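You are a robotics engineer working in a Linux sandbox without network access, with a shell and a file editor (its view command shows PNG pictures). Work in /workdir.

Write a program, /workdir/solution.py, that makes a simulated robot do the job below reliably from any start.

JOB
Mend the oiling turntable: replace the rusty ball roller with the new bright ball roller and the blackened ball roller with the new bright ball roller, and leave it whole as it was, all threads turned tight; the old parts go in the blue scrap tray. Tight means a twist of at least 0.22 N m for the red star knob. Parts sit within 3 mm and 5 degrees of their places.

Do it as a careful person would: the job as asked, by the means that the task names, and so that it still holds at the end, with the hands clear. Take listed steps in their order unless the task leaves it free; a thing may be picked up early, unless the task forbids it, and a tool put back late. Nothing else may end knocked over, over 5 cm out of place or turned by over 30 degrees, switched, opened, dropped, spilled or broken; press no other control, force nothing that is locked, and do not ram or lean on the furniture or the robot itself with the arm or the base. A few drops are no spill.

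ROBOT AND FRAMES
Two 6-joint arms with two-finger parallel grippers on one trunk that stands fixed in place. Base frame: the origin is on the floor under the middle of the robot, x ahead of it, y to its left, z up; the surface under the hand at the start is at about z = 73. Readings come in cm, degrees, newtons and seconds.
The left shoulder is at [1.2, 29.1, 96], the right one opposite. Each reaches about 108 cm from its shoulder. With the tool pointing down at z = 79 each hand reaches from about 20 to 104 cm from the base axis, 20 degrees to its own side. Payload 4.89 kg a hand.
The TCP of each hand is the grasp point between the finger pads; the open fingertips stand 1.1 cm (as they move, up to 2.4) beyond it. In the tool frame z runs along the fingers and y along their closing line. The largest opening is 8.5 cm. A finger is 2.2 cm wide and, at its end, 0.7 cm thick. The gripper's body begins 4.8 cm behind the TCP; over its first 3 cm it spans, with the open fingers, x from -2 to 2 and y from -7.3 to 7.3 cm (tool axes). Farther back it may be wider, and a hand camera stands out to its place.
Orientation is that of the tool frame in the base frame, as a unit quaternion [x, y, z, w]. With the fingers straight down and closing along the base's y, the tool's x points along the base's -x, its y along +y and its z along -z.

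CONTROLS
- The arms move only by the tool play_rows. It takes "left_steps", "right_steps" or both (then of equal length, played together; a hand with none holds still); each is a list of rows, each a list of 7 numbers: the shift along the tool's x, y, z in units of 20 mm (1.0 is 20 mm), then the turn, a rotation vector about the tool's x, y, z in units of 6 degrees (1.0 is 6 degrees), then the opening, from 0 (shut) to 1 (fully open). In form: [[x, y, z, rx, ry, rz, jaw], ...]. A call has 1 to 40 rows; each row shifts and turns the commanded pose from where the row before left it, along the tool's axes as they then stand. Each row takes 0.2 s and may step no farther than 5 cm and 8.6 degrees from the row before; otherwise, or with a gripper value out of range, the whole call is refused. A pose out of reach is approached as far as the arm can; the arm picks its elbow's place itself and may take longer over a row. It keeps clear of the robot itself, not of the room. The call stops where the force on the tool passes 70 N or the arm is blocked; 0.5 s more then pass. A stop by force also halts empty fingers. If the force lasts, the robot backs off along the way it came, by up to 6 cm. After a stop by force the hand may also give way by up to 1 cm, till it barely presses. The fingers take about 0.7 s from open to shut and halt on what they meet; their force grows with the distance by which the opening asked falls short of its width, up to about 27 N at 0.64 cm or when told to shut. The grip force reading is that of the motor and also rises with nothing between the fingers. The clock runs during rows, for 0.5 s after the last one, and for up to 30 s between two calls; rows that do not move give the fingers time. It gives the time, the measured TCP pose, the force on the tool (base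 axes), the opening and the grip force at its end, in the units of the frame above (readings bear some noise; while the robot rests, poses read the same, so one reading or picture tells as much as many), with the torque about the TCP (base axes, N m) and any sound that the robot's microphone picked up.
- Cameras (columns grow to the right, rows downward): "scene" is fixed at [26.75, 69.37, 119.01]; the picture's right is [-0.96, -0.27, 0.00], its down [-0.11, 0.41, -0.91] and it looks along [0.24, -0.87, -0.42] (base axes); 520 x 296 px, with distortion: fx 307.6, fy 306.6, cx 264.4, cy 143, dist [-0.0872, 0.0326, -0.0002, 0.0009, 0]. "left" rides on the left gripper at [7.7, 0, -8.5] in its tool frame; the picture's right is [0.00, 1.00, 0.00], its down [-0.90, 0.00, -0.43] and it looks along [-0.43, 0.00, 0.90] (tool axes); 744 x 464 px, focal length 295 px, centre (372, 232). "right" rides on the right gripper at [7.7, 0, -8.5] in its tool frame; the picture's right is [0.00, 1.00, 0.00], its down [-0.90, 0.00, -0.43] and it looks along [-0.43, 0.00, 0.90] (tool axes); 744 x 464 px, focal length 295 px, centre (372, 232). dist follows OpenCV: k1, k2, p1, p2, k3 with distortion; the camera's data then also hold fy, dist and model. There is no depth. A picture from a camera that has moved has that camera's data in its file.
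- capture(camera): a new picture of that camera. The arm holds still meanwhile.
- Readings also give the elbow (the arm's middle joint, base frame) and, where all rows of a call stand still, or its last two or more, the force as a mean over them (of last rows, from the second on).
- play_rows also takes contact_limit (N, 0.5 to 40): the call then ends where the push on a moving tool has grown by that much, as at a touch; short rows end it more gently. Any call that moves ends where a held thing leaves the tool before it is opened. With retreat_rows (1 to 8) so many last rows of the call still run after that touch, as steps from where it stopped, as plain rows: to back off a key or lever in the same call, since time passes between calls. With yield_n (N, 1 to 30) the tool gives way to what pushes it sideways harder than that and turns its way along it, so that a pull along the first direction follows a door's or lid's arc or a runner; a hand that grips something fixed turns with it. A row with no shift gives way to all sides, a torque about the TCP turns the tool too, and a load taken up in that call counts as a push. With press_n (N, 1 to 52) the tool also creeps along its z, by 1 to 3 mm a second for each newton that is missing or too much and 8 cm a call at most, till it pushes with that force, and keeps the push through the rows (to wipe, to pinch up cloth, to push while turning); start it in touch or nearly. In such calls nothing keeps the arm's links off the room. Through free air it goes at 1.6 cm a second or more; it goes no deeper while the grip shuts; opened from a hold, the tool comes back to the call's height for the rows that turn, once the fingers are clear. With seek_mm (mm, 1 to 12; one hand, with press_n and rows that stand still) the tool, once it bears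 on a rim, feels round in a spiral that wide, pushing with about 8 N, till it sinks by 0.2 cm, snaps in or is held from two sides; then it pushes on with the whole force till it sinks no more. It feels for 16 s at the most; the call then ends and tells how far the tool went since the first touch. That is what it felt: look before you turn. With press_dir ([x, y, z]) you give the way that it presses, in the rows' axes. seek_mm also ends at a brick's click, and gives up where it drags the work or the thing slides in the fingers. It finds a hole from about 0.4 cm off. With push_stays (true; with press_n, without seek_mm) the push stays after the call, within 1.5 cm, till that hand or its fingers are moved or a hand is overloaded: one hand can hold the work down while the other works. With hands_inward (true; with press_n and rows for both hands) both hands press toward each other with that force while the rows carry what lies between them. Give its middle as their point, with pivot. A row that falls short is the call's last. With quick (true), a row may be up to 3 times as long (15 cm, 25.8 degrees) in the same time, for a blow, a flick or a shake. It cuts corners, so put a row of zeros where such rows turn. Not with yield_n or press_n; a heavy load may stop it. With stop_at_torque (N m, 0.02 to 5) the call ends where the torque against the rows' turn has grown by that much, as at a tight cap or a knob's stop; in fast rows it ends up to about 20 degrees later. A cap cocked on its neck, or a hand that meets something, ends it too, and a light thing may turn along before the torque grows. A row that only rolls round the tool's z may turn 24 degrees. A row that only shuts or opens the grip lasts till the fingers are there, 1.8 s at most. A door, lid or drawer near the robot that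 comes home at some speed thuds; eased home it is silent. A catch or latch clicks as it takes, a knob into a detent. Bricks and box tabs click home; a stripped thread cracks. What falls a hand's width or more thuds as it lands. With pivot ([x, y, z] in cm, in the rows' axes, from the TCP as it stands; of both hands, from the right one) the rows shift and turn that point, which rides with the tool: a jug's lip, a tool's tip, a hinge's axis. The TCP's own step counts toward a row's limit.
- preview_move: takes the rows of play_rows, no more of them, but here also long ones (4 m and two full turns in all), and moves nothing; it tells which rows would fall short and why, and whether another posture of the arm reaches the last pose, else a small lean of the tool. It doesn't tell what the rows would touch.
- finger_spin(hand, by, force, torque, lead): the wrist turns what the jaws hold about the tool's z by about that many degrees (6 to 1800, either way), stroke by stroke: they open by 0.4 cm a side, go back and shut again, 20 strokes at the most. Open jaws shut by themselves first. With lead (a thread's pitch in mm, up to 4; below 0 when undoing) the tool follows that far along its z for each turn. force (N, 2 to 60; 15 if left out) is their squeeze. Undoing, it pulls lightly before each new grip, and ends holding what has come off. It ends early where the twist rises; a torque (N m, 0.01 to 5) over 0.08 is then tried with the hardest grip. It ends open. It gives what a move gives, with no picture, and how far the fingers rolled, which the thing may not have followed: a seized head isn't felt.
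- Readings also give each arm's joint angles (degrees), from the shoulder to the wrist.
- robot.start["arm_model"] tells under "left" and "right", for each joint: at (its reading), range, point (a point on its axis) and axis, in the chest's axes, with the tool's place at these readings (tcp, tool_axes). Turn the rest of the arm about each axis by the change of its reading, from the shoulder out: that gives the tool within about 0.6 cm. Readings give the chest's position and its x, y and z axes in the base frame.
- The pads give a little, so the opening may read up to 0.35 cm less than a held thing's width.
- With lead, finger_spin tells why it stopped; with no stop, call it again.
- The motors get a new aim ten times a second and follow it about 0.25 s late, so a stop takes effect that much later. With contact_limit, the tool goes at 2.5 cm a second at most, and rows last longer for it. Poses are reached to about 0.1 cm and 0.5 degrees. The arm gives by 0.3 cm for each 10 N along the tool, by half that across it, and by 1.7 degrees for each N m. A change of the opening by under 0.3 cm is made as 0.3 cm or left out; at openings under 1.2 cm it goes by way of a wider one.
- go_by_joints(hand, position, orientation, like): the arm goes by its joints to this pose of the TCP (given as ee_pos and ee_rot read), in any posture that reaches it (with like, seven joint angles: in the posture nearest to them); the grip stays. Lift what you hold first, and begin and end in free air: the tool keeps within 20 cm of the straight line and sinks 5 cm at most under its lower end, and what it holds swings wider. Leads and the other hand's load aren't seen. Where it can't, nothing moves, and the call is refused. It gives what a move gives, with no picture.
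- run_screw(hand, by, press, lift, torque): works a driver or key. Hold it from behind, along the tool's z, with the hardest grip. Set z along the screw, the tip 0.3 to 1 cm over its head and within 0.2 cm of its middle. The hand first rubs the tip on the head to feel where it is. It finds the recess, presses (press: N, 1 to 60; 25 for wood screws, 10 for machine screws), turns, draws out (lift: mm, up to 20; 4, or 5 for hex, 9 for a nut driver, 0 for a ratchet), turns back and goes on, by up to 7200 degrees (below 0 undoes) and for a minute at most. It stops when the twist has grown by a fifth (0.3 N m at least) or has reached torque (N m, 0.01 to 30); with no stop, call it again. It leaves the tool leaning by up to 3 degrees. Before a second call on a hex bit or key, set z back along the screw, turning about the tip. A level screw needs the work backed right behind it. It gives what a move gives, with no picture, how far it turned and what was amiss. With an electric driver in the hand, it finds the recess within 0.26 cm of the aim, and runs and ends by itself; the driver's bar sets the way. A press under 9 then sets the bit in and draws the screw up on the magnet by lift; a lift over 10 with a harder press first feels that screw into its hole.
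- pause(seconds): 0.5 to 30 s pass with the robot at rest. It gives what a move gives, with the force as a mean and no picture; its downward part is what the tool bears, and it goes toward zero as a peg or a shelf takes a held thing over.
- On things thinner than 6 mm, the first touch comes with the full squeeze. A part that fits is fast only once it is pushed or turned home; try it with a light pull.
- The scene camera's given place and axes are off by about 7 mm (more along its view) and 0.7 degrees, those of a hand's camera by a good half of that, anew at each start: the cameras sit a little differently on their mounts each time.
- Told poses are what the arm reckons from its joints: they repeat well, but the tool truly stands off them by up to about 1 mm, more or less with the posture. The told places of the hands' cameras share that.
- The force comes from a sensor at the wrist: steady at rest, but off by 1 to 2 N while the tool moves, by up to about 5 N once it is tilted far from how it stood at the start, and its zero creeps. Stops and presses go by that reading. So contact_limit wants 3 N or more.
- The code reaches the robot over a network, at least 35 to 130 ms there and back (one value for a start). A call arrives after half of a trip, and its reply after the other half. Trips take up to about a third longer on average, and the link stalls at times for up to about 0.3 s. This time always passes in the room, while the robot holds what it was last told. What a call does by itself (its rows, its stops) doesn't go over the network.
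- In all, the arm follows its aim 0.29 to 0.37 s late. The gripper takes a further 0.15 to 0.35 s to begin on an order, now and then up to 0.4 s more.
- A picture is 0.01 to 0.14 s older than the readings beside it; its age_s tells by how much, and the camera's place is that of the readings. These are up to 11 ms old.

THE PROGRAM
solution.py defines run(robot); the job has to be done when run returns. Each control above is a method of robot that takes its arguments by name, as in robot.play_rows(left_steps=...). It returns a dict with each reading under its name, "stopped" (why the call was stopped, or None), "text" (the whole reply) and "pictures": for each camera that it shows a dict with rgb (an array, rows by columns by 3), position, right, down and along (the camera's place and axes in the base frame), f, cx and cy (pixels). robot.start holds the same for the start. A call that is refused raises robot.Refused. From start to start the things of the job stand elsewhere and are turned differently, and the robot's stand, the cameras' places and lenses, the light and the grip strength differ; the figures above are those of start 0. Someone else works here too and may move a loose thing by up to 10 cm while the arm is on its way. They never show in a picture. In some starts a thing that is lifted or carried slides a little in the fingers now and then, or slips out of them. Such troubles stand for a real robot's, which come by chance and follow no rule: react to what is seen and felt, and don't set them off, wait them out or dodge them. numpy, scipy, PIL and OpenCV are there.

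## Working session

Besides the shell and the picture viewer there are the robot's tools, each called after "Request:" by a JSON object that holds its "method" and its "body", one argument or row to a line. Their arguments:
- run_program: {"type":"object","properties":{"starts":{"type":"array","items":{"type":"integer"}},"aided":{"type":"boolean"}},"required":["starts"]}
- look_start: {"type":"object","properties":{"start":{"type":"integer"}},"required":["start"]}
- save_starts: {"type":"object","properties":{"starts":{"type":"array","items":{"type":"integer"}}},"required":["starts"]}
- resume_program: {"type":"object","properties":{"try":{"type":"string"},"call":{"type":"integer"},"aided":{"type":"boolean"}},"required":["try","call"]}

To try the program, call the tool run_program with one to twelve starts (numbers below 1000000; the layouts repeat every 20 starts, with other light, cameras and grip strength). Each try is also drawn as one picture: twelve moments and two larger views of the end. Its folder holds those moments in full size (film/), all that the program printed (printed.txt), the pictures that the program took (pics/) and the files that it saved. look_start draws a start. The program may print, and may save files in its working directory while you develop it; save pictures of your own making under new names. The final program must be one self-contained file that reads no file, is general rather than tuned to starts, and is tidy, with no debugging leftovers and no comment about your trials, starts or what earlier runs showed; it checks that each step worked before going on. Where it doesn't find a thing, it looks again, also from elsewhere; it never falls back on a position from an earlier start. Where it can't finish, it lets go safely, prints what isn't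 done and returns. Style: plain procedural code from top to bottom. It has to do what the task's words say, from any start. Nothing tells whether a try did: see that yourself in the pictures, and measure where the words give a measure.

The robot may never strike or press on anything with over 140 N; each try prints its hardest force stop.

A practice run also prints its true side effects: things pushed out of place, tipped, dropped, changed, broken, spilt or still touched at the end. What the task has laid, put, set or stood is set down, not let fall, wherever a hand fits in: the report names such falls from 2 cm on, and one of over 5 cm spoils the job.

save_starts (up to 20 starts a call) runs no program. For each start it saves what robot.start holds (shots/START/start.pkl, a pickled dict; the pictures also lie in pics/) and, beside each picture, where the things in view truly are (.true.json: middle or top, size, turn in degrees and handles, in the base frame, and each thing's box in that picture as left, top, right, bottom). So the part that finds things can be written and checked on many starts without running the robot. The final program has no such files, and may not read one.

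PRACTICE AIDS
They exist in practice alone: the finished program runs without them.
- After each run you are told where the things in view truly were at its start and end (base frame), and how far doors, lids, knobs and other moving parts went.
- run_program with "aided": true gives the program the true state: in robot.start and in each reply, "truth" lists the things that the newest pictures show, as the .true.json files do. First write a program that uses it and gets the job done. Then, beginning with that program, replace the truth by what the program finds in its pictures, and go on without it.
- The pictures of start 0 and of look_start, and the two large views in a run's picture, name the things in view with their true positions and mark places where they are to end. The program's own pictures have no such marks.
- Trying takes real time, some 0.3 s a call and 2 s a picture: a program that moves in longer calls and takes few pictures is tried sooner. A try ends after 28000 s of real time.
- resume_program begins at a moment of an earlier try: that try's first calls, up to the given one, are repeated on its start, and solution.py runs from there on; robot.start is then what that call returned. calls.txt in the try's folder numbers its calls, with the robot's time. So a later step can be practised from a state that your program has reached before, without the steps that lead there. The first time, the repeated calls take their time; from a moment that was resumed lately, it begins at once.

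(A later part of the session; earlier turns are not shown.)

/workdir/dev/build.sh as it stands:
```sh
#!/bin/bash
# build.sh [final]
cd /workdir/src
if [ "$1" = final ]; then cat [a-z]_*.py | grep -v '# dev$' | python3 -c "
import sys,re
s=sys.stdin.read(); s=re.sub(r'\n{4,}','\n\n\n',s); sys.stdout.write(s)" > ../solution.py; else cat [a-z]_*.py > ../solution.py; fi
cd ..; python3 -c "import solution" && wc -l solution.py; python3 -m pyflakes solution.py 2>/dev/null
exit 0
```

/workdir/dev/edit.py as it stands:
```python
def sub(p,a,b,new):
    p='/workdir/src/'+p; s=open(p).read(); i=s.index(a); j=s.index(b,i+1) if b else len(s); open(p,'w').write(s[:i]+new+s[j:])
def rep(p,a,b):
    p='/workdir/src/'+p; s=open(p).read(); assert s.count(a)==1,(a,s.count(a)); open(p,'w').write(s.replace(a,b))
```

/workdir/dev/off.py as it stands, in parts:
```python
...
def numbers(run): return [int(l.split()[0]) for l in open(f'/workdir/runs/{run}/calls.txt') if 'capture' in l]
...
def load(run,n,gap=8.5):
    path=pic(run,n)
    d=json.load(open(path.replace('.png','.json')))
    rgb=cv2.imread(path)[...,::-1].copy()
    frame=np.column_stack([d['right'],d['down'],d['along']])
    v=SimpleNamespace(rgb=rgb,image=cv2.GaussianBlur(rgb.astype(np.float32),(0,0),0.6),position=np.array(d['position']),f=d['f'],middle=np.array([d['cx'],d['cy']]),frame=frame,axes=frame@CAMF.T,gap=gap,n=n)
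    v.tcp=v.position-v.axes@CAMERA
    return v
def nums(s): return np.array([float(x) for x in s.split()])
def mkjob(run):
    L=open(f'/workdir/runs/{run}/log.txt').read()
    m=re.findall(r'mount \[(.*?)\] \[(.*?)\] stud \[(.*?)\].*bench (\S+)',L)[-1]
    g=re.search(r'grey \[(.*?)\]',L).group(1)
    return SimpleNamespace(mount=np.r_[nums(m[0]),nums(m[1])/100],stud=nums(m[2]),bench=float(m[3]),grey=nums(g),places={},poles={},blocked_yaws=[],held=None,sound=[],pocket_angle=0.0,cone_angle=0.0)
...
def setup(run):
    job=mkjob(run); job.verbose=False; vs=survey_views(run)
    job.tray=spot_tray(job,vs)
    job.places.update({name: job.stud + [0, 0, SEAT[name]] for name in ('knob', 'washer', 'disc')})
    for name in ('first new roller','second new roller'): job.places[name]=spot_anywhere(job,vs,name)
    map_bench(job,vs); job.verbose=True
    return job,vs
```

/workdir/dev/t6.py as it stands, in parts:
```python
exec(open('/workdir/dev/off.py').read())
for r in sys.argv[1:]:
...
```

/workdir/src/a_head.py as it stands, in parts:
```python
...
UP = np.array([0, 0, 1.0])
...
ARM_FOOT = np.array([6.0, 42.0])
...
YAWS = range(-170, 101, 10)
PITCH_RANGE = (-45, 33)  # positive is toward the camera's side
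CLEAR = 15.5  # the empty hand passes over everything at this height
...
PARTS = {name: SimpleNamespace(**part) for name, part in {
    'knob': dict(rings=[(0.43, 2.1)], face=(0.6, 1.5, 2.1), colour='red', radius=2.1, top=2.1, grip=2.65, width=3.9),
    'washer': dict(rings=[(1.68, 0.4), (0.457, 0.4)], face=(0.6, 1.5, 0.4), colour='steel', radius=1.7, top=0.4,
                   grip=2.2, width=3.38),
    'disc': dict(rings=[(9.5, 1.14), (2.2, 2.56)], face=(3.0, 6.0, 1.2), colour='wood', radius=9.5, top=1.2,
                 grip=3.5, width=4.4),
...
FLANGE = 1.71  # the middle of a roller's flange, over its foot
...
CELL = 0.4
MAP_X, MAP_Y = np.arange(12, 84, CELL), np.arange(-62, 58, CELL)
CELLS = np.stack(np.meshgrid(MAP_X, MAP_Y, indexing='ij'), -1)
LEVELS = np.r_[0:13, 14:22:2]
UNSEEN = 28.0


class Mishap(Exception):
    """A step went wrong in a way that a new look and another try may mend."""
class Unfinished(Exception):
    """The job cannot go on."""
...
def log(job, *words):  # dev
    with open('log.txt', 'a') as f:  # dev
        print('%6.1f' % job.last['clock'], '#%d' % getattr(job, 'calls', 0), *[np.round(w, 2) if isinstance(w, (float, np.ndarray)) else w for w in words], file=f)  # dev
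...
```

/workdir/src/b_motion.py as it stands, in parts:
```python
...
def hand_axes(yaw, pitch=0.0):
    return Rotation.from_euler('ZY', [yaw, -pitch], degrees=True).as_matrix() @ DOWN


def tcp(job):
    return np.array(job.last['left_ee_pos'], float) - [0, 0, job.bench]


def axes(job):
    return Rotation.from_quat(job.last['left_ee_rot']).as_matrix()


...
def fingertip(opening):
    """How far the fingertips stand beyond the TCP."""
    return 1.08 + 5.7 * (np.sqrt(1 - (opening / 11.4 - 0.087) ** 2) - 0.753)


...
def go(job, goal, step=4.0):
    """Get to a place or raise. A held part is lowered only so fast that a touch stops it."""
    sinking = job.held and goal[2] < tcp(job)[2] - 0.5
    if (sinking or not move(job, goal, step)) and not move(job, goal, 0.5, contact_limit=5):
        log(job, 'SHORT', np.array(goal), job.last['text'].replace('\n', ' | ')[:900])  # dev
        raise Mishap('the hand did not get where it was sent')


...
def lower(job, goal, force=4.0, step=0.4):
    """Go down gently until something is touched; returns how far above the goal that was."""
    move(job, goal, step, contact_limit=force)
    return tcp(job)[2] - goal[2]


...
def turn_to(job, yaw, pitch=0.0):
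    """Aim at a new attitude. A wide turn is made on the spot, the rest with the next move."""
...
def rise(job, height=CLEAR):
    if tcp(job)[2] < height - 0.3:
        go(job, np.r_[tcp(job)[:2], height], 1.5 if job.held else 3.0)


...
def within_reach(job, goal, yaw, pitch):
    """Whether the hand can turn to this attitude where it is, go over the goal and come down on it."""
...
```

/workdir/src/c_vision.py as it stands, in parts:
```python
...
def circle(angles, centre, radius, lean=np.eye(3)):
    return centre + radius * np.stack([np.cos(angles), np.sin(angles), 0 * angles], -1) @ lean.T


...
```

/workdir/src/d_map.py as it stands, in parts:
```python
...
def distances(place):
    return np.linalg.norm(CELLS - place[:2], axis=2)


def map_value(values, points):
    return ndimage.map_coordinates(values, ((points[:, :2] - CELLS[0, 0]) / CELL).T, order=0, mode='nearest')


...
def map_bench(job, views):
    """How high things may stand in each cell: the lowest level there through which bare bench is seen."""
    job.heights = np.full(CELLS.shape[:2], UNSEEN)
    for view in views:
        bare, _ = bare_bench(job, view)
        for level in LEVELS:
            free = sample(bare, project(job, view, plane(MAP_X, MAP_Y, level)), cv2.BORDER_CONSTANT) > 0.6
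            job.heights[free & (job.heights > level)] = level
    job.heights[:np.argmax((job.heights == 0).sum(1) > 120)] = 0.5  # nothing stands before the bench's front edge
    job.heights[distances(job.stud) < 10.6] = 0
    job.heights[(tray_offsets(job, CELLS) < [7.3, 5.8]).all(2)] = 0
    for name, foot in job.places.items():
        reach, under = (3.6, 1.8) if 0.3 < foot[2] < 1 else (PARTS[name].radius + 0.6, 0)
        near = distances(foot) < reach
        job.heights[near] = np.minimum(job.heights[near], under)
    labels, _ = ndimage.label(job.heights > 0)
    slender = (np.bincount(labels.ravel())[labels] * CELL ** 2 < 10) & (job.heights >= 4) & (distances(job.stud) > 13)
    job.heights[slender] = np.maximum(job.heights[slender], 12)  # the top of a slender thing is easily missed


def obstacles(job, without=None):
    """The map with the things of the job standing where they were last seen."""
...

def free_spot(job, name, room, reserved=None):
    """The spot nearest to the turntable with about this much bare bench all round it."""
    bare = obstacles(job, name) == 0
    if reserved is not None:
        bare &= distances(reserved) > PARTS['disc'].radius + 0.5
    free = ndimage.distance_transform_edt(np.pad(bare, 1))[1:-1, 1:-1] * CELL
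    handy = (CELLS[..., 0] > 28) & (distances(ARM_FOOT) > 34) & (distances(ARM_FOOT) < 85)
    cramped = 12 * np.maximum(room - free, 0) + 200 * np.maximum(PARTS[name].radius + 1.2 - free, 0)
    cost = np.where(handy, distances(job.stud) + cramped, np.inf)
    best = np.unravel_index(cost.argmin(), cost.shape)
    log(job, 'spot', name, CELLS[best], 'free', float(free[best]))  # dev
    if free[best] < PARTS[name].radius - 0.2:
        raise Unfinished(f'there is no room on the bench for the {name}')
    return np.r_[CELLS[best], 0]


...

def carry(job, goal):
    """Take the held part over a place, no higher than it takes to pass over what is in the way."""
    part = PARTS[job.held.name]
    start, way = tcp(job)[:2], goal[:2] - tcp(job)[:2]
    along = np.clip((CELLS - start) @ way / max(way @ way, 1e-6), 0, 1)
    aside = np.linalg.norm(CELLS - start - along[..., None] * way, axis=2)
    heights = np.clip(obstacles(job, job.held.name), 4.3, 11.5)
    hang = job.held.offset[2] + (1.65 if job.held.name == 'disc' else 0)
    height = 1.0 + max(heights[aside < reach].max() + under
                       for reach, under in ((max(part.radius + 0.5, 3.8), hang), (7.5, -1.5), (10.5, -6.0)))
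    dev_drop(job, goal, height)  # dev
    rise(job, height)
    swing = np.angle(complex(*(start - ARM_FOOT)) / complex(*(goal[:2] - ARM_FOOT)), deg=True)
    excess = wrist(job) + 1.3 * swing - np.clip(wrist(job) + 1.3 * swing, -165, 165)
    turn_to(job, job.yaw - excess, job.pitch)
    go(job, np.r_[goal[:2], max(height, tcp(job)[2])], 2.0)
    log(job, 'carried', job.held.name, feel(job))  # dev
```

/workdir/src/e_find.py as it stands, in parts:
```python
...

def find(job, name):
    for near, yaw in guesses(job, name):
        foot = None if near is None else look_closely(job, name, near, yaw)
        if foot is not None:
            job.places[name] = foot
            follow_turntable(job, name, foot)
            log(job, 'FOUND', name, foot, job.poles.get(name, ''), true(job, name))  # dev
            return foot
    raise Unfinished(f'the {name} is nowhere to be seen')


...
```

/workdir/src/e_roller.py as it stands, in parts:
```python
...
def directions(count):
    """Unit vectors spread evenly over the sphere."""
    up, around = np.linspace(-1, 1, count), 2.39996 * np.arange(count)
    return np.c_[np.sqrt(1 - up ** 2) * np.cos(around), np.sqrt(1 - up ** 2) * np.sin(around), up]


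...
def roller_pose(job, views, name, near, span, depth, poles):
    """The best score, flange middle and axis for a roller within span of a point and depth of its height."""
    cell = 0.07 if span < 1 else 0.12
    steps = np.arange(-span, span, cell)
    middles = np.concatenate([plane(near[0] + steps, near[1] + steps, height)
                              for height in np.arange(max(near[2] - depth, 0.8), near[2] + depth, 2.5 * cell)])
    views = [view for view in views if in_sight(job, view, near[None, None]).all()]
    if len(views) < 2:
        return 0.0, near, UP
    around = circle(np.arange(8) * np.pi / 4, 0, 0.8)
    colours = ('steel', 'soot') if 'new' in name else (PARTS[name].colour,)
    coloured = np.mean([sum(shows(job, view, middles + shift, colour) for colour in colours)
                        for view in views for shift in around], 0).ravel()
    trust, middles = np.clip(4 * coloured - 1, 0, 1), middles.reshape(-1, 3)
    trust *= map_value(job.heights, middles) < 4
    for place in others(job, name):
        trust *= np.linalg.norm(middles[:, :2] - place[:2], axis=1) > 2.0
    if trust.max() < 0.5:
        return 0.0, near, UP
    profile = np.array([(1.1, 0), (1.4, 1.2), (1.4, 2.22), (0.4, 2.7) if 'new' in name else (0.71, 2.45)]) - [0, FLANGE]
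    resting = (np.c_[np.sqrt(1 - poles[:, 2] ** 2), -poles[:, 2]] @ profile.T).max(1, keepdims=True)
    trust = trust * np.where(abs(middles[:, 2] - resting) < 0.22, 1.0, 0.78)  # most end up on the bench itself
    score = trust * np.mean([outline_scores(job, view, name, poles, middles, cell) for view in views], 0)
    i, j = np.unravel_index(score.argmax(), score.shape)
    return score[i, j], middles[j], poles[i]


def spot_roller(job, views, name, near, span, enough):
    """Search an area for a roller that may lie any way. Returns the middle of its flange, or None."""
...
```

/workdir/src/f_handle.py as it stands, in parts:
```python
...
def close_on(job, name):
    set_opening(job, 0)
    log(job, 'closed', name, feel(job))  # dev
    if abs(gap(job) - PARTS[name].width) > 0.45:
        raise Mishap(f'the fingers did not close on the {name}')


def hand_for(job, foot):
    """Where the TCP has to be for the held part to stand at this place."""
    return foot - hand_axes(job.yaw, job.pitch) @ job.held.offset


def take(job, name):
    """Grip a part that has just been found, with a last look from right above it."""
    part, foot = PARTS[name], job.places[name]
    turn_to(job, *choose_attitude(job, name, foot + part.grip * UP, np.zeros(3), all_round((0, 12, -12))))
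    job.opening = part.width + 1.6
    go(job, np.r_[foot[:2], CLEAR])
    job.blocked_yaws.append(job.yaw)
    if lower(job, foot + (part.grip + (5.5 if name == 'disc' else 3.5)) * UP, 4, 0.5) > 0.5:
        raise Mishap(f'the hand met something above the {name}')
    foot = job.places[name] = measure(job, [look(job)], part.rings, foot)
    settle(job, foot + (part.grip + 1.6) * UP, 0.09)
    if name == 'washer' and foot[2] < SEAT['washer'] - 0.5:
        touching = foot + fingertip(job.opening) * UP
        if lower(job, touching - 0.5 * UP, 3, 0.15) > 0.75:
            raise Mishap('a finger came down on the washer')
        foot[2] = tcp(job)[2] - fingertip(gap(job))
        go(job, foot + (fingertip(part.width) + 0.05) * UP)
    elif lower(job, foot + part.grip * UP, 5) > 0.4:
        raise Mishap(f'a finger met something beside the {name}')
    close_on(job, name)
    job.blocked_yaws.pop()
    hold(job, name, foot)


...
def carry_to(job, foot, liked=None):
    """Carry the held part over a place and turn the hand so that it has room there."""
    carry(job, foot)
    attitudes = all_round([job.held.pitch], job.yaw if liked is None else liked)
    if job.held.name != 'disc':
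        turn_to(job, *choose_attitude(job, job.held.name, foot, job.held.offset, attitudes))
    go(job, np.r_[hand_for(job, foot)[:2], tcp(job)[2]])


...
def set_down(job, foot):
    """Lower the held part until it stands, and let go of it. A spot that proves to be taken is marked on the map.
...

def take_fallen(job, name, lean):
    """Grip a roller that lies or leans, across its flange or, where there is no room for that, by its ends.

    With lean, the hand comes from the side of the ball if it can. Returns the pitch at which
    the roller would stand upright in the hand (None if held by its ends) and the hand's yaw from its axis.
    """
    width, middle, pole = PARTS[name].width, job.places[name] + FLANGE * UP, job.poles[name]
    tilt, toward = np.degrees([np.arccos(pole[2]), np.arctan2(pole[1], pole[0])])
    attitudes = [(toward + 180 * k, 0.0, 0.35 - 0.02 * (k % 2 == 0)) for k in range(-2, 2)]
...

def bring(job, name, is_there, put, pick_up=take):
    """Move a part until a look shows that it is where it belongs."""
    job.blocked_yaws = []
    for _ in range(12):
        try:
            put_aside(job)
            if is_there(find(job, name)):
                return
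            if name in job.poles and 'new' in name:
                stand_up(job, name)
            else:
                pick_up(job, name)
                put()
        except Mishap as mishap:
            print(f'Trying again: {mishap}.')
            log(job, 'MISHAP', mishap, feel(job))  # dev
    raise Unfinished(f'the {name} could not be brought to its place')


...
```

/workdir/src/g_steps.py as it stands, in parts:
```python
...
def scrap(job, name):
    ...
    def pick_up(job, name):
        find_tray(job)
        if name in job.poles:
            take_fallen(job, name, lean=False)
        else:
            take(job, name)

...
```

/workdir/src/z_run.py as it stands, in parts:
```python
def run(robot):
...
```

View /workdir/runs/030_start60/film.png

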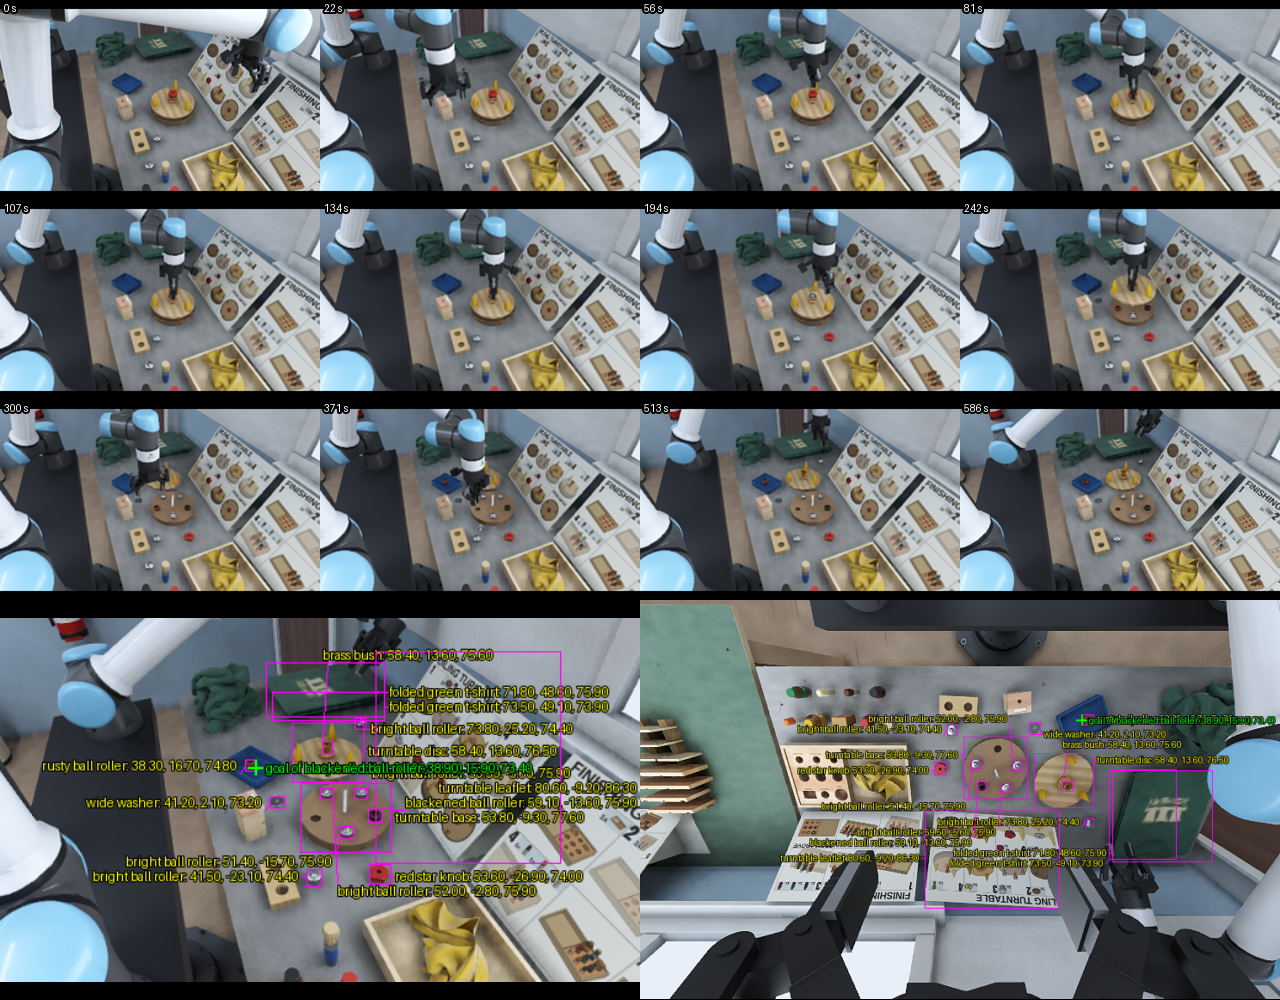

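```bash
cd /workdir; cp -r src src_v2; python3 - <<'E'
exec(open('/workdir/dev/edit.py').read())
rep('a_head.py',"PITCH_RANGE = (-45, 33)","PITCH_RANGE = (-60, 33)")
rep('a_head.py',"UNSEEN = 28.0\n","UNSEEN, WALL = 28.0, 80.0\n")
rep('d_map.py','''  # the top of a slender thing is easily missed
''','''  # the top of a slender thing is easily missed
    job.heights[-1] = WALL
''')
sub('d_map.py','def free_spot(','def carry(job','''def bare_round(job, name, reserved=None):
    """How much bare bench there is all round each cell in which the hand could stand a part."""
    bare = obstacles(job, name) == 0
    if reserved is not None:
        bare &= distances(reserved) > PARTS['disc'].radius + 0.5
    handy = (abs(distances(ARM_FOOT) - 59.5) < 25.5) & (CELLS[..., 0] > 28) & (CELLS[..., 0] < job.stud[0] + 14)
    return handy * ndimage.distance_transform_edt(np.pad(bare, 1))[1:-1, 1:-1] * CELL


def free_spot(job, name, room, reserved=None):
    """The spot nearest to the turntable with about this much bare bench all round it."""
    free = bare_round(job, name, reserved)
    cost = distances(job.stud) + 12 * np.maximum(room - free, 0) + 200 * np.maximum(PARTS[name].radius + 1.2 - free, 0)
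    best = np.unravel_index(cost.argmin(), cost.shape)
    log(job, 'spot', name, CELLS[best], 'free', float(free[best]))  # dev
    if free[best] < PARTS[name].radius - 0.2:
        raise Unfinished(f'there is no room on the bench for the {name}')
    return np.r_[CELLS[best], 0]


def hand_outline(opening):
    """Points on the underside of the hand, in the tool's frame."""
    half, tip = opening / 2, fingertip(opening)
    side = [(1.1, half + 0.8, tip), (0, half + 0.8, tip), (1.1, half, tip), (1.2, half + 1.3, tip - 2),
            (1.3, half + 2, tip - 3.5), (1.7, half / 2 + 4.2, -3.2), (2, 6.3 + 0.12 * opening, -4.8),
            (0, 6.3 + 0.12 * opening, -4.8), (2, 2, -4.8), (3.8, 3.8, -7)]
    camera = [(x, y, -6.3) for x in (6, 9.5) for y in (-2.2, 0, 2.2)]
    return np.array([(a * x, b * y, z) for x, y, z in side for a in (-1, 1) for b in (-1, 1)] + camera)


def arm_bearing(places):
    """The direction, in radians, in which the arm stretches when its wrist is over these places."""
    x, y = np.moveaxis(places[..., :2] - ARM_FOOT, -1, 0)
    return np.arctan2(y, x) + np.arcsin(13.4 / np.maximum(np.hypot(x, y), 13.4))


def wrist_outline(hands, along):
    """For some places of the TCP and one direction of the fingers, points under the wrist and its housings."""
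    middle = hands - 24.2 * along
    left = circle(arm_bearing(middle) + np.pi / 2, 0, 1)
    back = np.cross(left, along)
    back /= np.linalg.norm(back, axis=1, keepdims=True)
    centres = [hands - far * along for far in (12, 16, 20, 24.2)]
    centres += [middle + 5 * back] + [middle + 10 * back + aside * left for aside in (0, 5, 10, 15)]
    angles = np.arange(8) * np.pi / 4
    bowl = np.vstack([circle(angles, -4.2 * UP, 2.5), circle(angles, -2.5 * UP, 4.8)])
    return np.concatenate([centre[:, None] + bowl * (1.0 if k < 3 else 1.25) for k, centre in enumerate(centres)], 1)


def all_round(pitches, liked=0.0):
    return [(yaw, pitch, 0.002 * abs(yaw - liked) + 0.1 * abs(pitch - pitches[0])) for pitch in pitches for yaw in YAWS]


def choose_attitude(job, name, points, offset, attitudes, enough=2.0):
    """Of some points and some (yaw, pitch, dislike), the pair in reach that gives the open hand most room.

    The hand is to bring the place at offset, in the tool's frame, to the point. Returns the point, yaw and pitch.
    """
    heights, points = obstacles(job, name), np.atleast_2d(points)
    levels = np.unique(heights)
    room_over = CELL * np.array([ndimage.distance_transform_edt(heights <= level) for level in levels[:-1]])
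    options = []
    for yaw, pitch, dislike in attitudes:
        frame = hand_axes(yaw, pitch)
        hands = points - frame @ offset
        outline = hands[:, None] + hand_outline(PARTS[name].width + 1.6) @ frame.T
        if abs(pitch) > 20:
            outline = np.concatenate([outline, wrist_outline(hands, frame[:, 2])], 1)
        x, y, z = np.moveaxis(outline, -1, 0)
        where = [np.searchsorted(levels[1:-1], z - 0.1), (x - MAP_X[0]) / CELL, (y - MAP_Y[0]) / CELL]
        room = np.minimum(ndimage.map_coordinates(room_over, where, order=1, mode='nearest'), enough)
        dislike += sum(abs(yaw - other) < 25 for other in job.blocked_yaws)
        merit = room.min(1) + 0.4 * room.mean(1) - dislike - 0.01 * np.linalg.norm(points - tcp(job), axis=1)
        if abs(yaw - np.degrees(arm_bearing(hands[merit.argmax()]))) < 165:
            options.append((merit.max(), room[merit.argmax()].min(), merit.argmax(), yaw, pitch))
    for _, room, best, yaw, pitch in sorted(options, reverse=True):
        if abs(pitch) > 20 and room < 0.5:
            continue
        if within_reach(job, points[best] - hand_axes(yaw, pitch) @ offset, yaw, pitch):
            log(job, 'attitude', name, points[best], float(yaw), float(pitch), 'room', float(room))  # dev
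            return points[best], yaw, pitch
    raise Unfinished(f'the hand cannot reach the place of the {name}')


''')
rep('f_handle.py',"turn_to(job, *choose_attitude(job, name, foot + part.grip * UP, np.zeros(3), all_round((0, 12, -12))))","turn_to(job, *choose_attitude(job, name, foot + part.grip * UP, np.zeros(3), all_round((0, 12, -12)))[1:])")
rep('f_handle.py',"turn_to(job, *choose_attitude(job, job.held.name, foot, job.held.offset, attitudes))","turn_to(job, *choose_attitude(job, job.held.name, foot, job.held.offset, attitudes)[1:])")
sub('f_handle.py','def take_fallen(','def bring(','''def take_fallen(job, name):
    """Grip a roller that lies or leans, across its flange or, where there is no room for that, by its ends.

    Returns the hand's yaw from the roller's axis. A half turn, with the camera over the ball, is the best.
    """
    middle, pole = job.places[name] + FLANGE * UP, job.poles[name]
    toward, depth = np.degrees(np.arctan2(pole[1], pole[0])), fingertip(PARTS[name].width) - 0.6
    dislikes = {180: 0.0, 0: 0.3, 90: 0.55, 270: 0.55} if abs(pole[2]) < 0.37 else {180: 0.0, 0: 0.2}
    attitudes = [((toward + turn + 215) % 360 - 215, 0.0, dislike) for turn, dislike in dislikes.items()]
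    _, yaw, _ = choose_attitude(job, name, middle, depth * UP, attitudes, 0.9)
    turn = round(yaw - toward) % 360
    goal = middle + depth * UP - 0.3 * pole * (turn % 180 == 90)
    turn_to(job, yaw)
    job.opening = PARTS[name].width + 1.6
    job.blocked_yaws.append(yaw)
    go(job, np.r_[goal[:2], CLEAR])
    if lower(job, goal + 2.5 * UP, 4, 0.5) > 0.4 or lower(job, goal, 3, 0.3) > 0.45:
        raise Mishap(f'a finger met something beside the {name}')
    close_on(job, name)
    job.blocked_yaws.pop()
    job.held = SimpleNamespace(name=name, offset=axes(job).T @ (job.places[name] - tcp(job)), pitch=0.0, upright=False)
    return turn


def stand_up(job, name):
    """Set a fallen roller on its foot by leaning the hand over, or else lay it so that the next grip can."""
    tilt = np.degrees(np.arccos(job.poles[name][2]))
    turn = take_fallen(job, name)
    upright = {0: tilt, 180: -tilt}.get(turn, 90.0)
    if PITCH_RANGE[0] - 42 < upright < PITCH_RANGE[1] + 25:
        job.held.pitch = np.clip(upright, *PITCH_RANGE)
    elif turn % 180 == 0:
        job.held.pitch = np.clip(upright - 90 * np.sign(upright), *PITCH_RANGE)
    job.held.offset -= FLANGE * (UP + UP @ hand_axes(0, job.held.pitch))
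    rise(job, tcp(job)[2] + 3)
    roomy = bare_round(job, name)[::4, ::4] > 5
    if not roomy.any():
        raise Unfinished(f'there is no room on the bench for the {name}')
    spots = np.pad(CELLS[::4, ::4][roomy], ((0, 0), (0, 1)))
    attitudes = all_round([job.held.pitch], (turn + 10) % 360 - 180)
    spot, yaw, pitch = choose_attitude(job, name, spots, job.held.offset, attitudes, 3.0)
    carry(job, spot)
    turn_to(job, yaw, pitch)
    go(job, np.r_[hand_for(job, spot)[:2], tcp(job)[2]])
    set_down(job, spot)


''')
rep('g_steps.py',"take_fallen(job, name, lean=False)","take_fallen(job, name)")
rep('e_roller.py','''    trust *= map_value(job.heights, middles) < 4
''','''    over = middles[:, 2] - map_value(job.ground, middles)
    trust *= over > 0.35
''')
rep('e_roller.py',"abs(middles[:, 2] - resting) < 0.22, 1.0, 0.78)  # most end up on the bench itself","abs(over - resting) < 0.22, 1.0, 0.78)  # most lie on a level")
rep('d_map.py','''def bare_round(''','''def ground(job, name):
    """How high the ground is at least. Of a low thing the map tells no more than that it is there."""
    heights = ndimage.minimum_filter(np.where(job.heights > 1, 1.8, obstacles(job, name)), 7)
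    return np.where(job.heights < 7, heights, job.heights)


def bare_round(''')
rep('e_find.py','''def find(job, name):
''','''def find(job, name):
    job.ground = ground(job, name)
''')
E
grep -n "spot_roller\|roller_pose" src/*.py; bash dev/build.sh
```

```text
src/e_find.py:84:        middle = spot_roller(job, views, name, near, 0, 0.1)
src/e_find.py:89:            score, middle, pole = roller_pose(job, views, name, middle, span, span, directions(1000))
src/e_find.py:111:            yield spot_roller(job, views, name, last, 14, 0.13), yaw
src/e_find.py:116:            yield spot_roller(job, views, name, np.array([45, -5]), 40, 0.08), 0
src/e_roller.py:69:def roller_pose(job, views, name, near, span, depth, poles):
src/e_roller.py:97:def spot_roller(job, views, name, near, span, enough):
src/e_roller.py:100:    rough = [roller_pose(job, views, name, tile, 2.6, 2.1, directions(250))
src/e_roller.py:102:    fine = [roller_pose(job, views, name, middle, 0.7, 0.7, directions(1000))
1497 solution.py
```

```bash
cd /workdir; python3 - <<'E'
exec(open('/workdir/dev/edit.py').read())
rep('f_handle.py',"    rise(job, tcp(job)[2] + 3)\n","")
rep('f_handle.py','''    _, yaw, _ = choose_attitude(job, name, middle, depth * UP, attitudes, 0.9)
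    turn = round(yaw - toward) % 360
''','''    on_its_head = pole[2] < -0.97
    _, yaw, _ = choose_attitude(job, name, middle, depth * UP, all_round([0.0]) if on_its_head else attitudes, 0.9)
    turn = 180 if on_its_head else round(yaw - toward) % 360
''')
rep('d_map.py','''        if abs(pitch) > 20:
            outline = np.concatenate([outline, wrist_outline(hands, frame[:, 2])], 1)
''','''        if abs(pitch) > 20:
            under_wrist = wrist_outline(hands, frame[:, 2])
            outline = np.concatenate([outline, under_wrist], 1)
            dislike += 9 * (under_wrist[..., 2].min(1) < 0)
''')
rep('d_map.py',"circle(angles, -4.2 * UP, 2.5)","circle(angles, -5.0 * UP, 2.5)")
rep('d_map.py',"        dislike += sum(abs(yaw - other)","        dislike = dislike + sum(abs(yaw - other)")
rep('d_map.py',"            dislike += 9 *","            dislike = dislike + 9 *")
E
cat > dev/t7.py <<'E'
exec(open('/workdir/dev/off.py').read())
from multiprocessing import Pool
def work(run):
    L=open(f'/workdir/runs/{run}/log.txt').read().split('\n')
    job,vs=setup(run); job.verbose=False
    out=[]; ns=numbers(run); seen=set()
    for k,l in enumerate(L):
        m=re.search(r'FOUND (.*?) \[(.*?)\]',l)
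        if m: job.places[m.group(1)]=nums(m.group(2))
        m=re.search(r'BASE \[(.*?)\] (\S+) \[(.*?)\]',l)
        if m:
            job.stud=nums(m.group(1)); job.pocket_angle=float(m.group(2))
            if not job.sound: job.sound=[i for i,c in enumerate(m.group(3).split(',')) if 'steel' in c]
        m=re.search(r'#(\d+) +pose (\S+) \[(.*?)\] \[(.*?)\]',l)
        if m:
            n=int(m.group(1)); mid=nums(m.group(3))
            key=tuple(np.round(mid[:2]/2))
            name=re.search(r'spot (.*? roller)',[x for x in L[:k] if '   spot' in x][-1]).group(1)
            T=re.search(r'T \[.*',L[k+1]); T=T.group(0) if T else ''
            if key in seen and 'rusty' not in name: continue
            seen.add(key)
            i=ns.index(n); views=[load(run,c) for c in ns[i-3:i+1]]
            job.ground=ground(job,name)
            middle=spot_roller(job,views[:2],name,mid*[1,1,0],0,0.1)
            res=None
            if middle is not None:
                for span in (1.4,0.6): score,middle,pole=roller_pose(job,views,name,middle,span,span,directions(1000))
                res=(round(float(score),2),(middle-0.31*pole).round(1),round(np.degrees(np.arccos(pole[2]))))
            out.append(f'{run[4:]} #{n} {name[:6]} old {m.group(2)} {mid.round(1)} new {res} {T}')
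    return out
with Pool(8) as p:
    for o in p.map(work,sys.argv[1:]): print('\n'.join(o))
E
nproc; time python3 dev/t7.py $(cd runs; ls -d 030_*) 024_start64 023_start50
```

```text
2
start114 #244 rusty  old 0.24 [36.1 -5.6  4.1] new (0.25, array([36.2, -5.6,  3.8]), 42) T [36.3, -5.5, 76.7] y-107.0 t49
start114 #276 rusty  old 0.33 [36.  19.9  1.8] new (0.37, array([35.9, 20.2,  2. ]), 70) T [35.9, 20.3, 74.8] y-17.0 t75
start114 #448 second old 0.25 [49.3 -9.5  1.2] new (0.16, array([48.9, -9. ,  3.9]), 0) T [41.5, -11.7, 75.9] y-88.0 t0
start60 #209 rusty  old 0.27 [46.5 -9.   3.7] new (0.27, array([46.6, -9. ,  3.6]), 24) T [46.7, -9.1, 76.5] y-83.0 t26
start60 #268 first  old 0.24 [ 44.6 -18.6   1.5] new (0.33, array([ 44.8, -18.6,   1.3]), 91) T [44.8, -18.7, 74.4] y158.0 t90
start60 #293 first  old 0.31 [74.  25.3  1.5] new (0.32, array([73.7, 25.3,  1.4]), 71) T [73.8, 25.2, 74.4] y-93.0 t75
start61 #209 rusty  old 0.24 [ 42.1 -19.6   3.8] new (0.24, array([ 42.5, -19.7,   3.8]), 170) T [42.2, -19.7, 76.7] y-96.0 t58
start61 #241 rusty  old 0.34 [30.6 15.2  1.6] new (0.39, array([30.7, 15. ,  1.9]), 88) T [30.7, 14.9, 74.8] y-149.0 t90
start61 #282 first  old 0.31 [ 24.  -31.5   1.5] new (0.33, array([ 24.1, -31.8,   1.5]), 72) T [24.0, -31.9, 74.4] y-155.0 t75
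start61 #330 first  old 0.3 [61.4 18.9  1.3] new (0.31, array([61.1, 19. ,  1.4]), 76) T [61.1, 18.9, 74.4] y177.0 t75
start61 #355 first  old 0.31 [61.7 19.5  1.5] new (0.3, array([61.4, 19.5,  1.5]), 88) T [61.4, 19.4, 74.4] y-90.0 t90
start61 #461 second old 0.09 [ 40.7 -35.2   1.7] new (0.1, array([ 43.5, -34.4,   1.7]), 113) 
start61 #475 second old 0.32 [ 36.7 -40.7   1.2] new (0.32, array([ 36.7, -40.6,   1.5]), 180) T [36.5, -40.7, 74.4] y9.0 t180
start61 #527 second old 0.28 [60.2 19.8  1.5] new (0.27, array([59.9, 19.8,  1.4]), 77) T [60.0, 19.8, 74.4] y124.0 t75
start62 #210 rusty  old 0.29 [ 46.1 -14.8   4. ] new (0.3, array([ 45.9, -14.7,   3.9]), 53) T [45.9, -14.8, 76.7] y-89.0 t54
start62 #241 rusty  old 0.36 [41.3 16.7  1.5] new (0.44, array([41.2, 17. ,  2. ]), 89) T [41.1, 16.9, 74.8] y-161.0 t90
start62 #357 second old 0.21 [ 31.3 -23.5   2.9] new (0.2, array([ 31.4, -23.5,   3.3]), 50) T [31.4, -23.6, 75.7] y-111.0 t45
start62 #406 second old 0.31 [37.6 43.6  2.2] new (0.31, array([37.7, 43.5,  1.5]), 16) T [37.6, 43.6, 74.4] y-105.0 t0
start63 #208 rusty  old 0.28 [48.5 -9.7  3.8] new (0.26, array([48.5, -9.7,  3.8]), 20) T [48.6, -9.8, 76.5] y-76.0 t27
start63 #266 first  old 0.3 [ 39.  -32.3   1.2] new (0.17, array([ 38.8, -32. ,   2.4]), 163) T [32.0, -35.9, 74.4] y171.0 t0
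start65 #209 rusty  old 0.17 [ 44.2 -12.4   1.6] new (0.35, array([ 43.1, -12.1,   4.1]), 4) T [43.1, -12.0, 77.1] y-81.0 t0
start65 #228 rusty  old 0.18 [ 43.9 -12.5   2.1] new (0.35, array([ 43.2, -12.1,   4.1]), 6) T [43.1, -12.0, 77.1] y-81.0 t0
start65 #248 rusty  old 0.17 [ 44.4 -12.5   1.6] new (0.35, array([ 43.1, -12. ,   4.3]), 6) T [43.1, -12.0, 77.1] y-81.0 t0
start65 #269 rusty  old 0.17 [ 43.9 -11.9   1.6] new (0.35, array([ 43.1, -12.1,   4.1]), 9) T [43.1, -12.0, 77.1] y-81.0 t0
start65 #290 rusty  old 0.29 [ 43.1 -12.    4.5] new (0.37, array([ 43.2, -12. ,   4.2]), 6) T [43.2, -12.0, 77.1] y-81.0 t0
start65 #357 first  old 0.3 [ 31.5 -12.2   1.2] new (0.31, array([ 31.3, -12.3,   1.5]), 180) T [31.4, -12.3, 74.4] y25.0 t180
start65 #383 first  old 0.29 [55.1 29.6  1.7] new (0.29, array([55. , 29.5,  1.4]), 72) T [55.0, 29.6, 74.4] y-117.0 t75
start65 #491 second old 0.12 [ 31.7 -20.8   1.8] new (0.12, array([ 31.8, -19.8,   1.4]), 112) 
start65 #505 second old 0.11 [ 33.9 -30.2   1.4] new (0.11, array([ 33.8, -30. ,   1.6]), 118) 
start65 #515 second old 0.3 [ 40.2 -18.5   1.7] new (0.3, array([ 40.5, -18.4,   1.6]), 77) T [40.5, -18.5, 74.4] y-67.0 t75
start66 #209 rusty  old 0.3 [ 40.6 -23.5   3.8] new (0.29, array([ 40.5, -23.5,   3.6]), 25) T [40.5, -23.5, 76.6] y-107.0 t29
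start66 #268 first  old 0.19 [ 30.7 -33.3   1.6] new (0.21, array([ 29.9, -31.8,   2.8]), 38) T [29.9, -31.9, 75.8] y-103.0 t38
start66 #285 first  old 0.25 [ 29.8 -32.2   2.8] new (0.25, array([ 29.8, -32. ,   2.5]), 23) T [29.8, -32.1, 75.5] y-102.0 t21
start67 #266 first  old 0.11 [ 26.4 -22.3   1.7] new (0.11, array([ 26.5, -22.5,   1.7]), 125) 
start67 #280 first  old 0.26 [ 27.6 -37.6   1.2] new (0.26, array([ 27.4, -37.6,   1.4]), 153) T [27.4, -37.5, 74.4] y138.0 t154
start67 #329 first  old 0.17 [ 24.3 -39.7   1.1] new (0.16, array([ 24.4, -39.6,   1.4]), 164) T [28.2, -35.3, 74.4] y-131.0 t90
start67 #358 first  old 0.23 [61.3 30.1  1.5] new (0.23, array([61.5, 30.5,  1.5]), 97) T [53.6, -5.6, 75.9] y-77.0 t0
start68 #206 rusty  old 0.27 [42.8  2.8  4. ] new (0.25, array([42.6,  2.8,  4.3]), 43) T [42.6, 2.7, 76.7] y-92.0 t50
start68 #237 rusty  old 0.31 [38.9 26.1  1.6] new (0.36, array([38.7, 25.9,  1.9]), 85) T [38.6, 25.9, 74.8] y-31.0 t90
start68 #348 second old 0.2 [ 31.5 -19.2   2.6] new (0.21, array([ 31.8, -19.2,   2.8]), 58) T [31.7, -19.3, 75.8] y-101.0 t61
start69 #272 first  old 0.12 [ 37.4 -23.6   1.6] new (0.12, array([ 37.4, -23.3,   1.6]), 81) 
start69 #403 second old 0.1 [ 39.5 -25.2   1.3] new (0.1, array([ 39.3, -25.3,   1.4]), 108) 
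start69 #417 second old 0.26 [ 37.3 -27.3   1. ] new (0.11, array([ 37.5, -23.3,   1.5]), 85) T [48.8, -21.0, 74.4] y-1.0 t90
start64 #276 first  old 0.12 [ 38.  -46.3   1.5] new (0.07, array([ 40.6, -45.9,   4.5]), 163) 
start64 #286 first  old 0.19 [ 31.2 -48.    1.4] new (0.1, array([ 33. , -50.5,   1.6]), 148) T [35.6, -27.9, 75.0] y-80.0 t0
start64 #342 first  old 0.2 [ 61.2 -11.6   1.5] new (0.19, array([ 61.5, -11.9,   1.5]), 98) T [59.1, -19.4, 75.9] y-78.0 t0
start50 #324 first  old 0.23 [48.2 -9.7  3.6] new (0.24, array([48.3, -9.3,  4. ]), 74) T [48.2, -9.6, 76.6] y-54.0 t29
real	1m17.889s
user	2m22.314s
sys	0m10.041s
```

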